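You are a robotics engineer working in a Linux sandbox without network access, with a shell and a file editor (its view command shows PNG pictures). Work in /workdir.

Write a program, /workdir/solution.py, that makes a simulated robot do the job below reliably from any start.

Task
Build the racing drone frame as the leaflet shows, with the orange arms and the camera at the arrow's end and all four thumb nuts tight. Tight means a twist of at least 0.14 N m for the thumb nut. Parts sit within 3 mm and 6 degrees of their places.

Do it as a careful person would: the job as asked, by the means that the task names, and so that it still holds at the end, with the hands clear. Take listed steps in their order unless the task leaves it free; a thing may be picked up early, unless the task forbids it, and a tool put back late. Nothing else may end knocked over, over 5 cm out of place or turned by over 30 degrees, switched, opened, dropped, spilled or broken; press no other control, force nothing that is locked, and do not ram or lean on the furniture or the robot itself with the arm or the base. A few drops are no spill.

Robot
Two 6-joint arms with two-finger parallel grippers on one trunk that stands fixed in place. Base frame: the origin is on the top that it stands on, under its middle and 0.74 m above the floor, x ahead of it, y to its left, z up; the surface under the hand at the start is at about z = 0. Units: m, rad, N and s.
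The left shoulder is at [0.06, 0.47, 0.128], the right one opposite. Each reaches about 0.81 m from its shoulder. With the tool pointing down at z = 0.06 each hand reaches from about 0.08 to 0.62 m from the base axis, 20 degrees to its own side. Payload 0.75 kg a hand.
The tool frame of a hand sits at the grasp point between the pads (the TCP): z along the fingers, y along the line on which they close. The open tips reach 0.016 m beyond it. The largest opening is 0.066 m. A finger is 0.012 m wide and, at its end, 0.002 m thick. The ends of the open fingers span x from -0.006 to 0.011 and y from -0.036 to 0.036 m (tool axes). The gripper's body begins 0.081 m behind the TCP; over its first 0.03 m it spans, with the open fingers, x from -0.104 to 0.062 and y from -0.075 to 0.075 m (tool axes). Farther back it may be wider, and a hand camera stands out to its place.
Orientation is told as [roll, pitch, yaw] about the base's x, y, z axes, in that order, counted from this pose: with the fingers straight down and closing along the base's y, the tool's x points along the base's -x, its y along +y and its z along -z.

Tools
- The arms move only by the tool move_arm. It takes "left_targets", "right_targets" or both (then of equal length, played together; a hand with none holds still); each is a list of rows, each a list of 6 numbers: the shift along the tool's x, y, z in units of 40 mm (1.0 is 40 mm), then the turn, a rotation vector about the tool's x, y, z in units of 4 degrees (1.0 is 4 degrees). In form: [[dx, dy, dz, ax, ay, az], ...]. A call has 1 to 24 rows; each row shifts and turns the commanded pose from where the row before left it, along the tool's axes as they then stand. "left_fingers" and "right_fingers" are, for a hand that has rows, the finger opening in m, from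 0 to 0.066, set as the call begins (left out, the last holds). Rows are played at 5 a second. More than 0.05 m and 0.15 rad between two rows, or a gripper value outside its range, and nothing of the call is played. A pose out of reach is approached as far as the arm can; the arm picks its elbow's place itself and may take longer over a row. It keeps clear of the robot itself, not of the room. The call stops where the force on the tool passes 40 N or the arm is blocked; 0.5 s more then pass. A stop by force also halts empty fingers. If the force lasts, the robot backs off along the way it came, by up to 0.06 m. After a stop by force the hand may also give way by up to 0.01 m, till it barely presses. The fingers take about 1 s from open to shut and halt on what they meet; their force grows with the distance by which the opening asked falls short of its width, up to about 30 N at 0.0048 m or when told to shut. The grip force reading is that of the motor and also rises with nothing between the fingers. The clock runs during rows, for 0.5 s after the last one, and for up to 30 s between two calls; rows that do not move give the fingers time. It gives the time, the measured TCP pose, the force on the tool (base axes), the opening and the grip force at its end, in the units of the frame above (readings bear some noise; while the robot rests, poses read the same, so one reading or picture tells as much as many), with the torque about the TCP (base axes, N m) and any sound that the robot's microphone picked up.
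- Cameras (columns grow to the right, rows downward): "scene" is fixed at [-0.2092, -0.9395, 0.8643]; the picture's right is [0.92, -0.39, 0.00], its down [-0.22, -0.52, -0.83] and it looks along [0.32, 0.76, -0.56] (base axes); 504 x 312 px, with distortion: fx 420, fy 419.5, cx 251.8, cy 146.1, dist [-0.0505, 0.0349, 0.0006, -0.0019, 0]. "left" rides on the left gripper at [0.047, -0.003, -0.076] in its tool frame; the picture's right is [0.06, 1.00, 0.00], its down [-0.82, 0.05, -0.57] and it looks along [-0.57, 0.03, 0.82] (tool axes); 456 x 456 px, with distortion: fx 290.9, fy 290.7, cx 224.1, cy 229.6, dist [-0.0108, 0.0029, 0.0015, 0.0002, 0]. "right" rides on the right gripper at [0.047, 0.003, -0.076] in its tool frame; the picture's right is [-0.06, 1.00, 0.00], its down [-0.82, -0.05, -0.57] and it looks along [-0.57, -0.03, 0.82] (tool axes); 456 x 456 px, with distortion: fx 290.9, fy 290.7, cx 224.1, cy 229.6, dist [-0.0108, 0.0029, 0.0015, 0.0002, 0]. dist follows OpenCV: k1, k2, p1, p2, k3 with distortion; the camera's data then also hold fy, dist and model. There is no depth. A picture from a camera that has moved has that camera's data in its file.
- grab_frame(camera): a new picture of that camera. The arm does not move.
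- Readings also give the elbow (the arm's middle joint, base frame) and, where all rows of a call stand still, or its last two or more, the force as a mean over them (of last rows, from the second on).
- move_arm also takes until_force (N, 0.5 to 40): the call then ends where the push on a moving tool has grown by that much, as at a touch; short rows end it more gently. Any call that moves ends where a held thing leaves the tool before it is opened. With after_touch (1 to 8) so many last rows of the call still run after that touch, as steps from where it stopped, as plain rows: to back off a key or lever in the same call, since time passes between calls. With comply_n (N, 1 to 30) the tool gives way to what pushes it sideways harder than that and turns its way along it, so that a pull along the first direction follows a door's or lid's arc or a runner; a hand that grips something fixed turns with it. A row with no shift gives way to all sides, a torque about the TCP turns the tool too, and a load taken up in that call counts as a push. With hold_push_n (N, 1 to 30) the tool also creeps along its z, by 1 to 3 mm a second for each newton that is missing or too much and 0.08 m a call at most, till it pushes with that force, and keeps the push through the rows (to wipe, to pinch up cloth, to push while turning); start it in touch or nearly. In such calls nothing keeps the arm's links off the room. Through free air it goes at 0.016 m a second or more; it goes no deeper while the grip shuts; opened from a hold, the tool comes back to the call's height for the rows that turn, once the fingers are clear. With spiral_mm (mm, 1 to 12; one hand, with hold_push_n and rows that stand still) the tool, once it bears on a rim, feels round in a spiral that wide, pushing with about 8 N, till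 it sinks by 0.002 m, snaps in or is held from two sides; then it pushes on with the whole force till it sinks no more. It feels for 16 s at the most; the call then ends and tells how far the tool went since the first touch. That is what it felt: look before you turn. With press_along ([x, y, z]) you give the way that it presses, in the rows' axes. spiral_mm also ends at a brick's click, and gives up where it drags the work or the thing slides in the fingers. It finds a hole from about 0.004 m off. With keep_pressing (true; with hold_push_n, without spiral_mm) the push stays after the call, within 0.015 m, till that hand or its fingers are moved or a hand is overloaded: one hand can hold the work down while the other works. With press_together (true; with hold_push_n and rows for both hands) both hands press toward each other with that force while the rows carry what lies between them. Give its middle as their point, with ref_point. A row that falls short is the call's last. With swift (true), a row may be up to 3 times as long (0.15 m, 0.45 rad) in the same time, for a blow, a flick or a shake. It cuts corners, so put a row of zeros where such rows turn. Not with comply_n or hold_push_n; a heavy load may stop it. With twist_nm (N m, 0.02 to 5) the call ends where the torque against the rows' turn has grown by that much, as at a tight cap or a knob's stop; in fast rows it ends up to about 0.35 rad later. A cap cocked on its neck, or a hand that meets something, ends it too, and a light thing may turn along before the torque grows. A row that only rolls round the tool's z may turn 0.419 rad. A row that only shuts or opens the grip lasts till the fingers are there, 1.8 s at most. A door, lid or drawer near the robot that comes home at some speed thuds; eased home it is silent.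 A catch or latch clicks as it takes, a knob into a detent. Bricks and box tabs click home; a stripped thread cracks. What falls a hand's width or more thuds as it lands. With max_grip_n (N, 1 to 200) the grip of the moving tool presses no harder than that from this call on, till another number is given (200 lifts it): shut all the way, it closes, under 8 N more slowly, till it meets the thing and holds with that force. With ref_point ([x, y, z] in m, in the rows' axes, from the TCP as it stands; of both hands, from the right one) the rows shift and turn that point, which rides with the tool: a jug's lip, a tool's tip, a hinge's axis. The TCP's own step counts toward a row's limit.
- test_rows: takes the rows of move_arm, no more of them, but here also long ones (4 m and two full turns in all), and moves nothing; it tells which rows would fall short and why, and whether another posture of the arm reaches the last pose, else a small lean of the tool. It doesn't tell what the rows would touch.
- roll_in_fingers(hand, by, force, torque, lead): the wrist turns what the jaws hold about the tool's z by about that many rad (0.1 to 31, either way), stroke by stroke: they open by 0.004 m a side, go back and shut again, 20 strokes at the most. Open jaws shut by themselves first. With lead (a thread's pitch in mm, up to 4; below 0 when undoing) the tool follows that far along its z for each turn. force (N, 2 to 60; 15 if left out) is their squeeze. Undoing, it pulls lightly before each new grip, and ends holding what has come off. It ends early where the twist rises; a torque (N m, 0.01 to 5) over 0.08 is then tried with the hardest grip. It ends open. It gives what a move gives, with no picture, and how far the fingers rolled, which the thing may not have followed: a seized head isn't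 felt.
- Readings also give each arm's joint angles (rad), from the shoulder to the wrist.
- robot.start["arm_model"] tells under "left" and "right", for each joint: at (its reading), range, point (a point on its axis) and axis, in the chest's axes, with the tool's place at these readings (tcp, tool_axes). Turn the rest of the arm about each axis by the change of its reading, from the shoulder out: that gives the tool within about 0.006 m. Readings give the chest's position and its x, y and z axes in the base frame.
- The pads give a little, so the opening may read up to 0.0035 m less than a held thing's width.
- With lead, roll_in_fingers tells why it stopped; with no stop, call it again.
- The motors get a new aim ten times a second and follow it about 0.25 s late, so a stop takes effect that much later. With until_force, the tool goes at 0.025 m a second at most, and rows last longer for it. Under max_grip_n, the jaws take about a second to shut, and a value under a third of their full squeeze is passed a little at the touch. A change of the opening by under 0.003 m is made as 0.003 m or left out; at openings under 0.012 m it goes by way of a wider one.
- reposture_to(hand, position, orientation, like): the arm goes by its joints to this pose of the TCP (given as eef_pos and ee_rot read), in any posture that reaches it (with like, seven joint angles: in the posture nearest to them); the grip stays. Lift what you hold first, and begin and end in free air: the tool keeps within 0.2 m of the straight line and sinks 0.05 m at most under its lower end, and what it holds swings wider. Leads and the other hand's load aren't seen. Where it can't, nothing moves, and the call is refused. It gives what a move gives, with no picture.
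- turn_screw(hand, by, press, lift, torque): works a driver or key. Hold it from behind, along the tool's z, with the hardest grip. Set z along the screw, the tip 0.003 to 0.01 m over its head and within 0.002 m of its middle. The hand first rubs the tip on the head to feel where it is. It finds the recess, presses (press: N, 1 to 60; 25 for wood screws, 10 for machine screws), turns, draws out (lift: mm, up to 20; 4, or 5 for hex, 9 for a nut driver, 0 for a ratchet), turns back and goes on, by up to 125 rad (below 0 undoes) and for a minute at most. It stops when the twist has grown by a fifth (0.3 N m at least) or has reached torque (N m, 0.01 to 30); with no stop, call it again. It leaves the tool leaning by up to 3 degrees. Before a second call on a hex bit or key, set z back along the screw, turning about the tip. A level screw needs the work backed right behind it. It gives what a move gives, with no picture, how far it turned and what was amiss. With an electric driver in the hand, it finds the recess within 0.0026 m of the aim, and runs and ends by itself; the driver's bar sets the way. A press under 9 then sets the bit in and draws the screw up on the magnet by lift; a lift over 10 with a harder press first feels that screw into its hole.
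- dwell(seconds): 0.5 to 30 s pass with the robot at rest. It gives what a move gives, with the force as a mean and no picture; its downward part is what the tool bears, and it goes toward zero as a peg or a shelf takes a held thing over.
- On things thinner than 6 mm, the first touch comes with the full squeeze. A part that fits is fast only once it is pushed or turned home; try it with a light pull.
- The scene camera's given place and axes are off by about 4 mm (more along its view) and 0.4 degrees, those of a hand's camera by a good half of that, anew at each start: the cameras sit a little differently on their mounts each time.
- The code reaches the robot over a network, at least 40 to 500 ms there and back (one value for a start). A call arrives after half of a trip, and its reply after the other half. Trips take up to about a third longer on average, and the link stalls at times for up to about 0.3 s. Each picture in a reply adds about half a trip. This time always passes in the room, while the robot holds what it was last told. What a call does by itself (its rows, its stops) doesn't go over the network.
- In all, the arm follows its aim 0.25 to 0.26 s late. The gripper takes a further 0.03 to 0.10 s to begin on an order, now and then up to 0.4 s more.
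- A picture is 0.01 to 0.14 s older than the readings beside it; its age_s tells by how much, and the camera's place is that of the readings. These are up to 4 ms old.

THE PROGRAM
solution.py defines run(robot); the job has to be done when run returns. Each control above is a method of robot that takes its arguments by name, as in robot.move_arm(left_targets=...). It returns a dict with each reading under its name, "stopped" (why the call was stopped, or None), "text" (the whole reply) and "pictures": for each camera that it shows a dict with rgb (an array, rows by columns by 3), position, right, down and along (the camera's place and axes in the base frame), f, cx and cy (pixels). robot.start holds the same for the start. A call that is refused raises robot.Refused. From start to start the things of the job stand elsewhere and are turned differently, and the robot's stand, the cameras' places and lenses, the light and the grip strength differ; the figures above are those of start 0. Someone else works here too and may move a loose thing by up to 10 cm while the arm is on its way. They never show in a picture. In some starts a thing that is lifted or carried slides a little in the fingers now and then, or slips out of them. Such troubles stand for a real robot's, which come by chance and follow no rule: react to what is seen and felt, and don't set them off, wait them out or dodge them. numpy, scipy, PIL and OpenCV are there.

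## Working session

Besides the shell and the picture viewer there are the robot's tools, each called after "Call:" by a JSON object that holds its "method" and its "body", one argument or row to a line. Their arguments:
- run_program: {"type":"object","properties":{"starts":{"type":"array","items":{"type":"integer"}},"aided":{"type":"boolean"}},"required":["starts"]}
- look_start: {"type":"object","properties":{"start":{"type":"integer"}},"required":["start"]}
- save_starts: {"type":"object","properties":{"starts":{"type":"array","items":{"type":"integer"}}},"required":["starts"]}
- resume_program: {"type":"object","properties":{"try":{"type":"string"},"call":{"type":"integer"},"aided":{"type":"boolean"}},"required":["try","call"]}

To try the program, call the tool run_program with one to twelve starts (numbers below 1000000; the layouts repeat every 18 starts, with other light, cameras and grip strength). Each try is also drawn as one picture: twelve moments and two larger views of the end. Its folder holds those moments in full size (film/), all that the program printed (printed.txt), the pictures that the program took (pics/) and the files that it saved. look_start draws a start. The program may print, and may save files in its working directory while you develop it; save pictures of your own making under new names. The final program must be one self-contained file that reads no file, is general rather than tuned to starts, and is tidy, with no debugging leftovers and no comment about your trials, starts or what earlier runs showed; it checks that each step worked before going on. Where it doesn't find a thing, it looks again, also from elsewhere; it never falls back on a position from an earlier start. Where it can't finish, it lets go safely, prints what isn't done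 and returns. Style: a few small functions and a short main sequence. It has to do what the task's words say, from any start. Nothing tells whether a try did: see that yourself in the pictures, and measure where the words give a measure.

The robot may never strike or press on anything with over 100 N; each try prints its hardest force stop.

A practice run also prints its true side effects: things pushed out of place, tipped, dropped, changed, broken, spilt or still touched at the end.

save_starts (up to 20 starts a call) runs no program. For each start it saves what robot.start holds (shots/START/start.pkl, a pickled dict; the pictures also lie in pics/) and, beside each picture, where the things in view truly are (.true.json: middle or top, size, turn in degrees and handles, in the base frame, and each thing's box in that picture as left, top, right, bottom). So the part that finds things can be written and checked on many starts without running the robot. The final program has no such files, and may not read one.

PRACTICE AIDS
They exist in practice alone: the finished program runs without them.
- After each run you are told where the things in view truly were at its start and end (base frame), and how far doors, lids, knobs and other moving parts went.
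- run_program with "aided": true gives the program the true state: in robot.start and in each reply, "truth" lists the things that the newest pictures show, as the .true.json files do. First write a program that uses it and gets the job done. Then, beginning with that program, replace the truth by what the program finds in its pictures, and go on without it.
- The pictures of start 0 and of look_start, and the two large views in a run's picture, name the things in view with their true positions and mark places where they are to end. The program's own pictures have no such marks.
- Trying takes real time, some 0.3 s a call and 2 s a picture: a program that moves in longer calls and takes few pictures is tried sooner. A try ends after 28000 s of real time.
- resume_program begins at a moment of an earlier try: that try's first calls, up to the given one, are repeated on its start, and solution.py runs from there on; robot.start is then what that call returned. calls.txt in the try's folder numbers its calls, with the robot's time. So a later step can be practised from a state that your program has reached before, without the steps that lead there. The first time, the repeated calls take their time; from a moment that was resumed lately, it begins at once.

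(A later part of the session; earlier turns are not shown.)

```bash
cd /workdir; cat src/h_plan.py src/i_moves.py
```

```text
# ---------------------------------------------------------------------------------- plans

Plan = namedtuple('Plan', 'part hand alias grasp goal')
CLEARANCE = 11  # how much wider than a part the fingers open
NEARBY = 110  # things this near a part may be in the gripper's way


def by_distance(bench, T):
    """The hands, the one with the nearer shoulder first."""
    return sorted(bench.hands, key=lambda hand: distance(T, pose(*hand.shoulder)))


def mounting_hands(bench, kind):
    """The hands that have to reach all seats of a kind."""
    return bench.hands[:1] if kind.endswith('arm') else bench.hands


def room_for(bench, part, width):
    return Room(bench.heights(part), width + CLEARANCE)


def goal_cost(room, hand, goal, tool, impossible=np.inf):
    """How awkward it is for a hand to set a part down at a goal, coming from over the bolt tips."""
    raised = pose(z=BOLT_TIP + 15 - goal[2, 3]) @ goal @ tool
    return room.cost(hand, goal @ tool, impossible) + 20 * max(0.3 - hand.slack(raised), 0)


def best_plan(bench, part, grasps, goals):
    """The cheapest way to carry a part to one of the goals. Both they and the plan come with their cost."""
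    plans = []
    for held in grasps:
        room = room_for(bench, part, held.width)
        for hand in bench.hands:
            taking, alias = cheapest((room.cost(hand, part.pose() @ alias @ held.tool), alias)
                                     for alias in HANDLING[part.kind].aliases)
            if taking < np.inf:
                leaving, goal = cheapest(goals, lambda goal: goal_cost(room, hand, goal, held.tool))
                lean = norm((part.pose() @ alias @ held.tool)[:2, 2])
                effort = distance(part.pose(), pose(*hand.shoulder)) / 200 + 4 * lean
                plans.append((taking + leaving + effort, Plan(part, hand, alias, held, goal)))
    return cheapest(plans)


def seat_choices(kind, seat):
    """The turns at which a part may go on its seat, as (cost, pose) pairs."""
    if kind in ROUND:
        return [(abs(yaw), seat @ pose(rz=yaw)) for yaw in (0, -0.4, 0.4)]
    return [(0, seat @ alias) for alias in HANDLING[kind].aliases]


def motor_grips(yaws, leans):
    """Tool poses on an arm that are astride its motor, as (cost, pose) pairs. The first yaw and lean are best."""
    return [(abs(yaw - yaws[0]) + abs(lean - leans[0]), grasp(27, MOTOR, 0, 12, yaw, lean).tool)
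            for yaw in yaws for lean in leans]


UPRIGHT_ON_MOTOR = motor_grips((pi, pi - 0.4, pi + 0.4), (0, 0.3, -0.3))


def site_cost(bench, site, room):
    """How awkward it is to build the frame there."""
    cost = 0
    for kind, seat in STEPS[:5] + STEPS[-4:]:
        for hand in mounting_hands(bench, kind):
            cost += min(extra + goal_cost(room, hand, choice, held.tool, 20)
                        for extra, choice in seat_choices(kind, site @ seat) for held in HANDLING[kind].grasps)
    for _, seat in STEPS[:4]:
        cost += min(extra + room.cost(hand, site @ seat @ tool, 20) for extra, tool in UPRIGHT_ON_MOTOR for hand in bench.hands)
    return cost


def choose_site(bench):
    """Where to build: in reach of both hands, with as little as can be in the way."""
    fixed, plate = bench.heights(*bench.parts), bench.frame.pose()
    areas = [footprint(part.shape, part.pose()) for part in bench.loose()]
    sites = [pose(x, y) @ turn for x in range(200, 281, 20) for y in range(-30, 31, 15) for turn in turns(24)]
    options = []
    for site in [plate] * lies_flat(bench.frame) + sites:
        taken = footprint(FINISHED, site, 18)
        chores = sum((taken & area).any() for area in areas) + (site is not plate) + 10 * fixed[taken].any()
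        options.append((2 * chores + norm(twist(inv(plate) @ site)[3:]) / 4, site))
    room = Room(fixed, 30)
    return cheapest(options, lambda site: site_cost(bench, site, room))[1]


def lies_flat(part):
    """Whether a part stands upright on the table itself."""
    return bool(abs(part.pose()[2, 3]) < 2.5 and part.pose()[2, 2] > 0.998)


def parking_places(bench, part, avoided=()):
    """Free places, beside the site and far from the avoided parts, that are handy for mounting, as (cost, pose) pairs."""
    handling, free = HANDLING[part.kind], bench.bare & (bench.heights(part) == 0) & ~footprint(FINISHED, bench.site)
    for other in avoided:
        free &= ~footprint(other.shape, other.pose(), NEARBY)
    gaps = CELL * cv2.distanceTransform(free.astype(np.uint8), cv2.DIST_L2, 3)
    room, places = room_for(bench, part, handling.grasps[0].width), []
    lies = [turn @ rest for turn in turns(8) for rest in handling.rests[:1 if lies_flat(part) else None]]
    for x, y in np.mgrid[120:446:25, -450:451:25].reshape(2, -1).T:
        for place in (pose(x, y) @ lie for lie in lies):
            column, row = cells(apply(place, part.shape.edges[::5, :3])).T
            gap = gaps[row, column].min()
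            if gap > 15:
                handy = min(room.cost(hand, place @ held.tool, 10)
                            for hand in mounting_hands(bench, part.kind) for held in handling.grasps)
                way = distance(place, part.pose()) + distance(place, bench.site)
                places.append((handy + way / 200 + max(45 - gap, 0) / 12 + 2 * (~bench.mat[row, column]).mean()
                               + 3 * (1 - place[2, 2]), place))
    return places


# ---------------------------------------------------------------------------------- moves

def aloft(hand, tool, height):
    """A pose over this one at that height or more, drawn in to where the arm reaches."""
    T = tool.copy()
    T[2, 3] = max(T[2, 3], height)
    wrist = T[:3, 3] - WRIST_TO_TCP * T[:3, 2] - hand.shoulder
    T[:2, 3] -= wrist[:2] * max(1 - np.sqrt(594 ** 2 - wrist[2] ** 2) / norm(wrist[:2]), 0)
    return T


def travel(bench, hand, goal, opening=None):
    """Goes up, across by the lowest clear route, and down to the goal."""
    heights, routes = bench.heights(), []
    room = Room(heights + 15 * (heights > 0), OPEN, *(apply(p.local, p.shape.edges[::8, :3]) for p in bench.held(hand)))
    for height in (90, 130, 190):
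        start, end = aloft(hand, hand.pose(), height), aloft(hand, goal, height)
        lane = [aloft(hand, pose(np.clip(T[0, 3], 200, 360) - T[0, 3]) @ T, height) for T in (start, end)]
        routes += [(height / 50, [start, end]), (height / 50 + 1, [start, *lane, end])]

    def risk(route):
        return sum(room.cost(hand, T, 30) for a, b in zip(route, route[1:]) for T in leg(hand.shoulder, a, b)) / 3
    hand.go(*cheapest(routes, risk)[1], aloft(hand, goal, 0), opening=opening)


def rest(bench, *hands):
    """Sends hands up to their own sides."""
    for hand in hands:
        goal = pose(260, hand.shoulder[1], 250) @ DOWN
        if norm((hand.pose() - goal)[:3, 3]) > 60:
            travel(bench, hand, goal)


def make_way(bench, hand):
    rest(bench, *(other for other in bench.hands if other is not hand))


def grips(hand, part):
    """Whether the opening fits the part."""
    return -4 < hand.opening - part.width < 2


def take_hold(bench, plan):
    """Looks at the part from two heights and grips it."""
    part, hand = plan.part, plan.hand
    part.local, part.width, part.turned = part.local @ plan.alias, plan.grasp.width, 0

    def before(gap):
        return part.pose() @ plan.grasp.tool @ pose(z=-gap)
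    make_way(bench, hand)
    travel(bench, hand, before(70), OPEN)
    bench.belief.loosen(part, ON_TABLE)
    bench.watch(hand, part)
    first_seen = part.pose()
    hand.go(before(28), opening=part.width + CLEARANCE)
    bench.watch(hand, part)
    if distance(first_seen, part.pose()) > 5:
        raise Setback(f'the {part.kind} is being moved')
    hand.go(before(5))
    hand.settle(before(0), 0.6)
    hand.grip(0)
    if not grips(hand, part):
        part.quality = 0
        raise Setback(f'the fingers missed the {part.kind}')


def pick(bench, plan):
    """Lifts a part and sees how it sits in the fingers."""
    part, hand = plan.part, plan.hand
    take_hold(bench, plan)
    local = inv(hand.pose()) @ part.pose()
    local[1, 3] = inv(plan.grasp.tool)[1, 3]
    part.place(hand, local, HELD)
    hand.go(pose(z=25) @ hand.pose())
    bench.watch(hand, part)


def lower(hand, part, goal):
    """Presses the held part lightly down onto its goal."""
    hand.go(pose(z=4) @ goal @ inv(part.local), learn=0.2)
    for push in (2, 4.5, 7):
        if push == 2 or (part.pose() - goal)[2, 3] > 1.3:
            hand.go(pose(z=-push) @ goal @ inv(part.local), learn=0)


def let_go(bench, hand, part, holder, where, sigmas):
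    """Opens, draws back and sees that the part has stayed."""
    hand.grip(part.width + CLEARANCE)
    part.place(holder, where, sigmas)
    hand.go(aloft(hand, hand.pose() @ pose(z=-45), 0))
    bench.watch(hand, *filter(None, (holder, part)))


def put(bench, hand, part, goal):
    travel(bench, hand, pose(z=20) @ goal @ inv(part.local))
    bench.watch(hand, part)
    lower(hand, part, goal)
    let_go(bench, hand, part, None, goal, 2 * ON_TABLE)


def carry(bench, plan):
    pick(bench, plan)
    put(bench, plan.hand, plan.part, plan.goal)


def thread_on(bench, hand, part, seat):
    """Feeds the held part over the bolt tips. Tells whether it went on."""
    tips, is_nut = BOLT_TIP - seat[2, 3], part.kind == 'thumb nut'

    def go(height, **options):
        hand.go(bench.frame.pose() @ pose(z=height) @ seat @ inv(part.local), **options)

    def error():
        step = bench.offset(part, seat)
        return norm(step[:2]) + 30 * abs(step[5]) * (part.kind not in ROUND), step[2]
    go(tips + 14)
    bench.watch(hand, bench.frame, part)
    go(tips + 7)
    go(tips + 3)
    bench.watch(hand, bench.frame, part)
    for _ in range(5):
        if error()[0] > 0.6:
            go(tips + 2.5)
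    go(tips - 2, learn=0.3)
    go(tips - 7, learn=0)
    if error()[1] > tips - (1 if is_nut else 5):
        go(tips - 10, learn=0)
    bench.nudge(0.25)
    bench.watch(hand, bench.frame, part)
    return error()[0] < 1.2 and error()[1] < tips if is_nut else error()[0] < 2.5 and error()[1] < tips - 4.5


def press_home(bench, hand, part, seat):
    """Slides the held part down where the bolts guide it, and swivels it a little if it stays on top of a pin."""
    guided = seat @ pose(*np.clip(bench.offset(part, seat)[:2], -0.5, 0.5))
    for swivel in (0, 0, 0.025, -0.025):
        hand.go(bench.frame.pose() @ pose(z=9) @ guided @ inv(part.local), learn=0.3)
        bench.nudge(0.25)
        bench.watch(hand, bench.frame, part)
        lower(hand, part, bench.frame.pose() @ guided @ pose(rz=swivel))
        bench.nudge(0.25)
        bench.watch(hand, bench.frame, part)
        if bench.offset(part, seat)[2] < (2.2 if part.kind.endswith('arm') else 4):
            return
    raise Setback(f'the {part.kind} does not go down to its seat')


def mount(bench, plan):
    """Brings the held part onto its seat and lets go of it there."""
    part, hand, frame = plan.part, plan.hand, bench.frame
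    seat, is_nut = inv(frame.pose()) @ plan.goal, part.kind == 'thumb nut'
    clear = pose(z=BOLT_TIP - seat[2, 3] + 30) @ plan.goal @ inv(part.local)
    room = room_for(bench, part, part.width)
    travel(bench, hand, clear @ min(HANDLING[part.kind].peeks, key=lambda peek: room.cost(hand, clear @ peek)))
    bench.belief.loosen(part, HELD / 3)
    bench.watch(hand, frame, part)
    if not any(thread_on(bench, hand, part, seat) for _ in range(4)):
        raise Setback(f'the {part.kind} does not go over the bolts')
    if not is_nut:
        press_home(bench, hand, part, seat)
    let_go(bench, hand, part, frame, seat @ pose(z=NUT_RISE * is_nut), HELD)
```

```bash
cd /workdir; cat src/c_filter.py src/d_hand.py src/e_steps.py src/f_map.py
```

```text
# ---------------------------------------------------------------------------------- belief

class Belief:
    """A Kalman filter over the errors of its members. Each member has `at` and `correct`."""

    def __init__(self):
        self.covariance, self.members = np.zeros((0, 0)), []

    def add(self, member, sigmas):
        member.at = slice(len(self.covariance), len(self.covariance) + len(sigmas))
        self.covariance = np.pad(self.covariance, (0, len(sigmas)))
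        self.members.append(member)
        self.loosen(member, sigmas)

    def loosen(self, member, sigmas, keep=1.0):
        """Keeps a share of the member's present error and adds a new one."""
        self.covariance[member.at] *= np.reshape(keep, (-1, 1))
        self.covariance[:, member.at] *= keep
        self.covariance[member.at, member.at] += np.diag(np.square(sigmas))

    def rows(self, member, block):
        rows = np.zeros((6, len(self.covariance)))
        rows[:, member.at] = block
        return rows

    def spread(self, rows):
        return rows @ self.covariance @ rows.T

    def update(self, rows, information, pull):
        """Takes in a measurement of the twist `rows @ error`, given in information form."""
        gain = self.covariance @ rows.T @ inv(np.eye(6) + information @ self.spread(rows))
        self.covariance -= gain @ information @ rows @ self.covariance
        self.covariance = (self.covariance + self.covariance.T) / 2
        for member in self.members:
            member.correct(gain[member.at] @ pull)


# How much a touch may shift and turn a part
ON_TABLE = np.array([1.2, 1.2, 0.1, 0.001, 0.001, 0.02])
HELD = np.array([1, 0.6, 1, 0.02, 0.025, 0.03])
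ON_BOLT = np.array([0.05, 0.05, 0.05, 0.001, 0.001, 0.03])


class Part:
    """A thing on the table, or with a holder: a hand or the frame. `local` is its pose there.

    `quality` tells how well it was recognised, and is zero while its place is unknown.
    """

    def __init__(self, belief, kind, shape):
        self.belief, self.kind, self.shape = belief, kind, shape
        self.holder, self.local, self.play, self.quality = None, np.eye(4), ON_TABLE, 0
        self.width, self.turned = 0, 0  # its width where it is held, and how far a nut has been screwed on
        belief.add(self, np.zeros(6))

    def place(self, holder, where, sigmas):
        self.holder, self.local, self.play = holder, where, HELD if holder else ON_TABLE
        self.belief.loosen(self, sigmas, keep=0)

    def correct(self, step):
        self.local = nudged(self.local, step)

    def pose(self):
        return self.holder.pose() @ self.local if self.holder else self.local

    def movers(self):
        """The parts whose shifting would shift this one."""
        return [self, self.holder] if isinstance(self.holder, Part) else [self]

    def rows(self):
        """How the filter's errors move the part, as a twist in the base frame."""
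        parent = self.holder.pose() if self.holder else np.eye(4)
        own = self.belief.rows(self, adjoint(parent @ pose(*self.local[:3, 3])))
        return own + self.holder.rows() if self.holder else own

    def seen_from(self, hand):
        """Its pose in a hand's camera, and how the filter's errors move it there, along its own axes."""
        T = self.pose()
        return inv(hand.camera()) @ T, adjoint(inv(T)) @ (self.rows() - hand.rows(of_camera=True))


# ---------------------------------------------------------------------------------- arms

UPPER_ARM, ELBOW_BEND, FOREARM, WRIST_TO_TCP = 305.85, 0.196, 300, 200
JOINT_AXES = 2, 1, 1, 2, 1, 2
LINKS = [np.eye(4), pose(ry=ELBOW_BEND) @ pose(z=UPPER_ARM) @ pose(ry=-ELBOW_BEND), pose(z=FOREARM),
         np.eye(4), np.eye(4), pose(z=WRIST_TO_TCP)]


def forward(shoulder, joints):
    """The tool's pose, and the twist in the base frame that each joint gives it."""
    T, screws = pose(*shoulder), []
    for angle, axis, link in zip(joints, JOINT_AXES, LINKS):
        screws.append(np.r_[np.cross(T[:3, 3], T[:3, axis]), T[:3, axis]])
        T = T @ pose(0, 0, 0, *angle * np.eye(3)[axis]) @ link
    return T, np.transpose(screws)


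def inverse(shoulder, T):
    """The joints for a tool pose, elbow up. Out of reach, the arm points at it stretched."""
    x, y, z = T[:3, 3] - WRIST_TO_TCP * T[:3, 2] - shoulder
    span = (x * x + y * y + z * z - UPPER_ARM ** 2 - FOREARM ** 2) / (2 * UPPER_ARM * FOREARM)
    bend = np.arccos(np.clip(span, -1, 1))
    waist = np.arctan2(y, x)
    lean = np.arctan2(np.hypot(x, y), z) - np.arctan2(FOREARM * np.sin(bend), UPPER_ARM + FOREARM * np.cos(bend))
    W = (pose(rz=waist) @ pose(ry=lean + bend))[:3, :3].T @ T[:3, :3]
    return np.array([waist, lean - ELBOW_BEND, bend + ELBOW_BEND,
                     np.arctan2(W[1, 2], W[0, 2]), np.arccos(W[2, 2]), np.arctan2(W[2, 1], -W[2, 0])])


JOINT_ERROR = np.array([0.015, 0.015, 0.02, 0.04, 0.04, 0.04])
JOINT_DRIFT = np.array([0.003, 0.004, 0.006, 0.008, 0.01, 0.006])
MOUNT_ERROR = np.array([2, 2, 3, 0.005, 0.005, 0.005])


class Arm:
    """What is believed of an arm: a fixed and a drifting offset of its joints, and its camera's mount."""

    def __init__(self, belief, side, start):
        self.belief, self.side = belief, side
        model = start['arm_model'][side]
        self.shoulder = 1000 * np.add(model['point'][1], start['chest position'])
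        self.limits = np.delete(model['range'], 2, axis=0)
        self.offset, self.drift = np.zeros(6), np.zeros(6)
        self.joints = inverse(self.shoulder, self.read_pose(start))
        picture = start['pictures'][side]
        camera = pose(*1000 * np.array(picture['position']))
        camera[:3, :3] = Rotation.from_matrix(np.c_[picture['right'], picture['down'], picture['along']]).as_matrix()
        self.mount = inv(self.read_pose(start)) @ camera
        belief.add(self, np.r_[JOINT_ERROR, JOINT_DRIFT, MOUNT_ERROR])
        self.take(start)

    def read_pose(self, reply):
        turn = Rotation.from_euler('xyz', reply[self.side + '_ee_rot']).as_rotvec()
        return pose(*1000 * np.array(reply[self.side + '_eef_pos']), *turn) @ DOWN

    def take(self, reply):
        """Takes in the readings after a move; the farther it went, the less the old drift holds."""
        joints = inverse(self.shoulder, self.read_pose(reply))
        keep = np.exp(-norm((joints - self.joints) * (1, 1, 1, 1, 1, 0.1)) ** 1.5 - 0.001)
        self.belief.loosen(self, np.r_[np.zeros(6), JOINT_DRIFT * np.sqrt(1 - keep ** 2), np.zeros(6)],
                           np.repeat([1, keep, 1], 6))
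        self.drift *= keep
        self.joints, self.opening = joints, 1000 * reply[self.side + '_grip_width']
        self.torque = -self.read_pose(reply)[:3, 2] @ reply[self.side + '_torque']

    def correct(self, step):
        self.offset += step[:6]
        self.drift += step[6:12]
        self.mount = nudged(self.mount, step[12:])

    def pose(self):
        return forward(self.shoulder, self.joints + self.offset + self.drift)[0]

    def camera(self):
        return self.pose() @ self.mount

    def rows(self, of_camera=False):
        """How the filter's errors move the tool or its camera, as a twist in the base frame."""
        tool, screws = forward(self.shoulder, self.joints + self.offset + self.drift)
        return self.belief.rows(self, np.c_[screws, screws, of_camera * adjoint(tool @ pose(*self.mount[:3, 3]))])


DEAD_BAND = np.array([0.0025, 0.018, 0.006, 0.002, 0.003, 0.003])
OPEN = 66


def leg(shoulder, start, goal):
    """Tool poses along a straight line, with the wrist rolling evenly between its end stops."""
    first, last = inverse(shoulder, start), inverse(shoulder, goal)
    count = int(norm(goal[:3, 3] - start[:3, 3]) / 45) + 1
    while True:
        poses = [start]
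        for share in np.arange(1, count + 1) / count:
            joints = first + share * (last - first)
            T = forward(shoulder, joints)[0]
            T[:3, 3] = start[:3, 3] + share * (goal[:3, 3] - start[:3, 3])
            poses.append(T @ pose(rz=joints[5] - inverse(shoulder, T)[5]))
        turn = max(norm(twist(inv(a) @ b)[3:]) for a, b in zip(poses, poses[1:]))
        if turn < 0.145:
            return poses[1:]
        count = int(count * turn / 0.14) + 1


class Hand(Arm):
    """Moves an arm to true poses, making up for its joints' offsets, sag and friction."""

    def __init__(self, robot, belief, side):
        super().__init__(belief, side, robot.start)
        self.robot = robot
        self.aim, self.lag = self.read_pose(robot.start), np.zeros(6)
        self.missed = []  # the tool poses that it did not get to

    def joints_for(self, tool):
        return inverse(self.shoulder, tool) - self.offset - self.drift

    def slack(self, tool):
        """How far, in rad, a pose keeps the joints from their ends, and the elbow and wrist from stretching."""
        joints = self.joints_for(tool)
        return min(*(joints - self.limits[:, 0]), *(self.limits[:, 1] - joints), joints[2] - 0.45, joints[4] - 0.1)

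    def forearm(self, tool):
        """Where the elbow and the wrist are at a tool pose."""
        waist, lean = self.joints_for(tool)[:2]
        elbow = pose(*self.shoulder, rz=waist) @ pose(ry=lean) @ LINKS[1]
        return elbow[:3, 3], tool[:3, 3] - WRIST_TO_TCP * tool[:3, 2]

    def play(self, poses, opening=None, **options):
        """Sends the aim through these poses. Gives the reason if it was stopped on the way."""
        steps = [twist(inv(a) @ b) for a, b in zip([self.aim] + poses, poses)]
        rows = (steps / np.repeat([40, np.radians(4)], 3)).tolist()
        if opening is not None:
            options[self.side + '_fingers'] = min(opening, OPEN) / 1000
        for first in range(0, len(rows), 24):
            reply = self.robot.move_arm(**{self.side + '_targets': rows[first:first + 24]}, **options)
            self.take(reply)
            if reply['stopped']:
                self.aim = self.read_pose(reply)
                return reply['stopped']
        self.aim = poses[-1]
        return None

    def go(self, *tools, opening=None, learn=0.6):
        """Moves along straight legs. The share `learn` of the last miss is taken for lag."""
        poses, before = [self.aim], self.joints
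        for tool in tools:
            joints = self.joints_for(tool)
            command = joints + self.lag + DEAD_BAND * np.tanh((joints - before) / 0.002)
            command = np.clip(command, *(self.limits + (0.01, -0.01)).T)
            poses += leg(self.shoulder, poses[-1], forward(self.shoulder, command)[0])
            before = joints
        stopped = self.play(poses[1:], opening)
        if stopped:
            raise Setback(stopped)
        self.lag = np.clip(self.lag + learn * np.clip(joints - self.joints, -0.03, 0.03), -0.05, 0.05)

    def trim(self, shift):
        """Moves the tool a little, mostly by the joints that stick least."""
        tool, screws = forward(self.shoulder, self.joints + self.offset + self.drift)
        effects = (adjoint(pose(*-tool[:3, 3])) @ screws)[:3]
        self.go(pose(*screws @ (np.linalg.pinv(effects / DEAD_BAND) @ shift / DEAD_BAND)) @ tool, learn=0.5)

    def settle(self, goal, tolerance):
        """Goes to a pose and trims the miss, growing more lenient with each try."""
        self.go(goal)
        for limit in np.geomspace(tolerance, 2.2, 8):
            miss = (inv(goal) @ self.pose())[:3, 3]
            if norm(miss[:2]) < limit and abs(miss[2]) < 2 * limit:
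                return
            self.trim(-goal[:3, :3] @ miss)
        self.missed.append(goal)
        raise Setback('the fingers do not get to their place')

    def roll(self, angle, **options):
        self.play([self.aim @ pose(rz=a) for a in np.linspace(0, angle, int(abs(angle) / 0.41) + 2)[1:]], **options)

    def grip(self, opening):
        self.play([self.aim], opening)

    def view(self):
        picture = self.robot.grab_frame(camera=self.side)['pictures'][self.side]
        return View(picture, [(f, inv(self.mount)) for f in fingers(self.opening)])


# ---------------------------------------------------------------------------------- the job

def leaflet_steps():
    """Each part's kind and its seat on the bottom plate, in the leaflet's order."""
    def on_bolts(z):
        return [pose(x, y, z, rz=np.arctan2(y, x)) for x, y in BOLTS]
    return [*zip(['orange arm'] * 2 + ['white arm'] * 2, on_bolts(4)), ('camera deck', pose(z=13)),
            *(('spacer', seat) for seat in on_bolts(16)), ('top plate', pose(z=40)),
            *(('thumb nut', seat) for seat in on_bolts(43))]


def turns(count):
    return [pose(rz=2 * pi * k / count) for k in range(count)]


Grasp = namedtuple('Grasp', 'tool width')


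def grasp(width, x, y, tips, yaw=0, lean=0):
    """A tool pose on a part, with the fingertips at the given height, and the part's width there."""
    return Grasp(pose(x, y, tips + 3, rz=yaw) @ pose(ry=lean) @ pose(z=13) @ DOWN, width)


def leaning(width, x, tips, yaws, leans):
    return [grasp(width, x, 0, tips, yaw, sign * lean) for yaw in yaws for lean in leans for sign in (1, -1)]


def by_its_ends(length):
    """The grasp on the two faces of a round part that lies on its side."""
    return Grasp(pose(z=length / 2, rx=pi / 2) @ pose(z=13) @ DOWN, length)


STEPS = leaflet_steps()
FINISHED = Shape(bottom_plate() + [s for kind, seat in STEPS for s in placed(SHAPES[kind].solids, seat)])
ROUND = 'spacer', 'thumb nut'

# Per kind: the grasps to mount it with, further ones to shift or right it with, the turns that leave it looking
# the same, the ways it can lie on the table (upright first), and the tool shifts that show the frame past it.
Handling = namedtuple('Handling', 'grasps other_grasps aliases rests peeks')
PLATE_PEEKS = [pose(30, 65), pose(30, -65)]
ARM_HANDLING = Handling(
    [grasp(13.2, 29, 0, 1.5)],
    [grasp(13.2, 32, 0, 1.5, pi), *(grasp(27, MOTOR, 0, 14, k * pi / 4) for k in range(8)),
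     *leaning(27, MOTOR, 16, (pi / 2, -pi / 2), (0.95, 1.65))],
    turns(1), [pose(z=1, ry=-0.038), *(pose(z=10.3, ry=-0.07) @ pose(rx=roll) for roll in (1.66, -1.66))], [pose(40)])
HANDLING = {
    'bottom plate': Handling([grasp(5, x, y, 24, np.arctan2(y, x) + k * pi / 2) for x, y in BOLTS for k in (1, -1)],
                             [], turns(1), turns(1), []),
    'orange arm': ARM_HANDLING, 'white arm': ARM_HANDLING,
    'camera deck': Handling([grasp(30, 0, 0, 7, yaw) for yaw in (0, pi)], leaning(30, 0, 9, (0, pi), [0.2]),
                            turns(1), turns(1), PLATE_PEEKS),
    'top plate': Handling([grasp(22, 0, 0, 5.5)], leaning(22, 0, 6, [0], [0.2]), turns(4), turns(1), PLATE_PEEKS),
    'spacer': Handling([grasp(12, 0, 0, 11)],
                       [*leaning(12, 0, 10, [0], (0.35, 0.72, 0.9, pi / 2)), *leaning(12, 0, 17, [0], [pi / 2]), by_its_ends(24)],
                       turns(16) + [pose(z=24, rx=pi) @ turn for turn in turns(16)],
                       [pose(), pose(-12, 0, 6, ry=pi / 2)], turns(1)),
    'thumb nut': Handling([grasp(19.4, 0, 0, 4.5)],
                          [*leaning(19.4, 0, 4.5, [0], (0.35, 0.72, 0.9, pi / 2, pi - 0.7, pi)), by_its_ends(13)],
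                          turns(16), [pose(), pose(-7, 0, 9.7, ry=pi / 2), pose(z=13, ry=pi)], turns(1))}


# ---------------------------------------------------------------------------------- room to move

CELL, MAP_CORNER, MAP_SIZE = 3, np.array([-150, -690]), (460, 320)
TABLE = np.dstack([*np.meshgrid(*map(np.arange, MAP_SIZE[::-1])), np.zeros(MAP_SIZE)]) * CELL + (*MAP_CORNER, 0)
BASE_BERTH = 212  # the robot keeps the middle of a gripper's body almost this far from its arm's base
WHITE_STRIP = 260  # up to this x the table may be white, beyond it lies the mat
ROBOT_PARTS = [(Shape([solid('dark', disc(radius), 0, height)]), pose(x, y))
               for x, y, radius, height in ((0, 0, 45, 900), (60, 470, 60, 200), (60, -470, 60, 200))]


def cells(points):
    """The map's column and row under each point."""
    return np.clip((points[..., :2] - MAP_CORNER) / CELL + 0.5, 0, np.array(MAP_SIZE[::-1]) - 1).astype(np.int32)


def relief(items):
    """A height map of (shape, pose) pairs."""
    heights = np.zeros(MAP_SIZE, np.float32)
    blocks = [apply(T, np.r_[s.low, s.high]) for shape, T in items for s in shape.solids]
    for block in sorted(blocks, key=lambda block: block[:, 2].max()):
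        cv2.fillConvexPoly(heights, cv2.convexHull(cells(block)), block[:, 2].max())
    return heights


def widened(heights, margin):
    size = 2 * round(margin / CELL) + 1
    return cv2.dilate(heights, cv2.getStructuringElement(cv2.MORPH_ELLIPSE, (size, size)))


def footprint(shape, T, margin=0):
    return widened(relief([(shape, T)]), margin) > 0


def patches(mask, rows, columns):
    """Those areas of a mask that are at least so many cells in size."""
    return cv2.morphologyEx(mask.astype(np.uint8), cv2.MORPH_OPEN, np.ones((rows, columns), np.uint8))


def foreign_heights(mat, white):
    """Guesses the heights of what covers the table. A wide band ahead is the foot of a standing leaflet."""
    leaflets = np.maximum.accumulate(patches(~mat & (TABLE[..., 0] > WHITE_STRIP + 60), 41, 3), axis=1)
    slopes = np.minimum(2 * CELL * np.cumsum(leaflets, axis=1), 275)
    return np.maximum(slopes, 30 * patches(~mat & ~white, 3, 3)).astype(np.float32)


def gripper_points(opening):
    """Points on the fingers, the gripper's body and its camera, in the tool frame."""
    rings = np.vstack([np.linspace(f.low, f.high, 14) for f in fingers(opening)])
    body = np.mgrid[-104:70:9j, -75:75:7j, -72:-141:2j].reshape(3, -1).T
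    return np.vstack([*rings, *(rings + np.roll(rings, 1, axis=1)) / 2, body])


class Room:
    """Rates tool poses by how near they come to things, to the ends of the arm's joints and to earlier misses."""

    def __init__(self, heights, opening, *loads):
        self.layers = np.stack([widened(heights, margin) for margin in (3, 9, 18)], axis=-1)
        self.points = np.vstack([gripper_points(opening), *loads])

    def outline(self, hand, tool):
        """Points on the gripper, its load and the forearm."""
        return np.r_[apply(tool, self.points), np.linspace(*hand.forearm(tool), 8)]

    def cost(self, hand, tool, impossible=np.inf):
        slack = hand.slack(tool)
        if slack < 0.1:
            return impossible
        points = self.outline(hand, tool)
        column, row = cells(points).T
        hits = (self.layers[row, column] > points[:, 2:]).any(0)
        if hits[0]:
            return impossible
        crowding = max(BASE_BERTH - norm(tool[:3, 3] - 95 * tool[:3, 2] - hand.shoulder + (0, 0, 80)), 0)
        misses = sum((norm(T - tool, axis=0) < (0.3, 0.3, 0.3, 15)).all() for T in hand.missed)
        return 3 * hits[1] + hits[2] + 5 * (max(0.4 - slack, 0) + misses) + crowding / 2.5 + 20 * abs(tool[2, 1])


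def cheapest(options, further_cost=lambda thing: 0):
    """The best of some (cost, thing) pairs. Further costs are worked out only while they can matter."""
    best = np.inf, None
    for cost, thing in sorted(options, key=lambda option: option[0]):
        if cost < best[0]:
            best = min(best, (cost + further_cost(thing), thing), key=lambda option: option[0])
    return best
```

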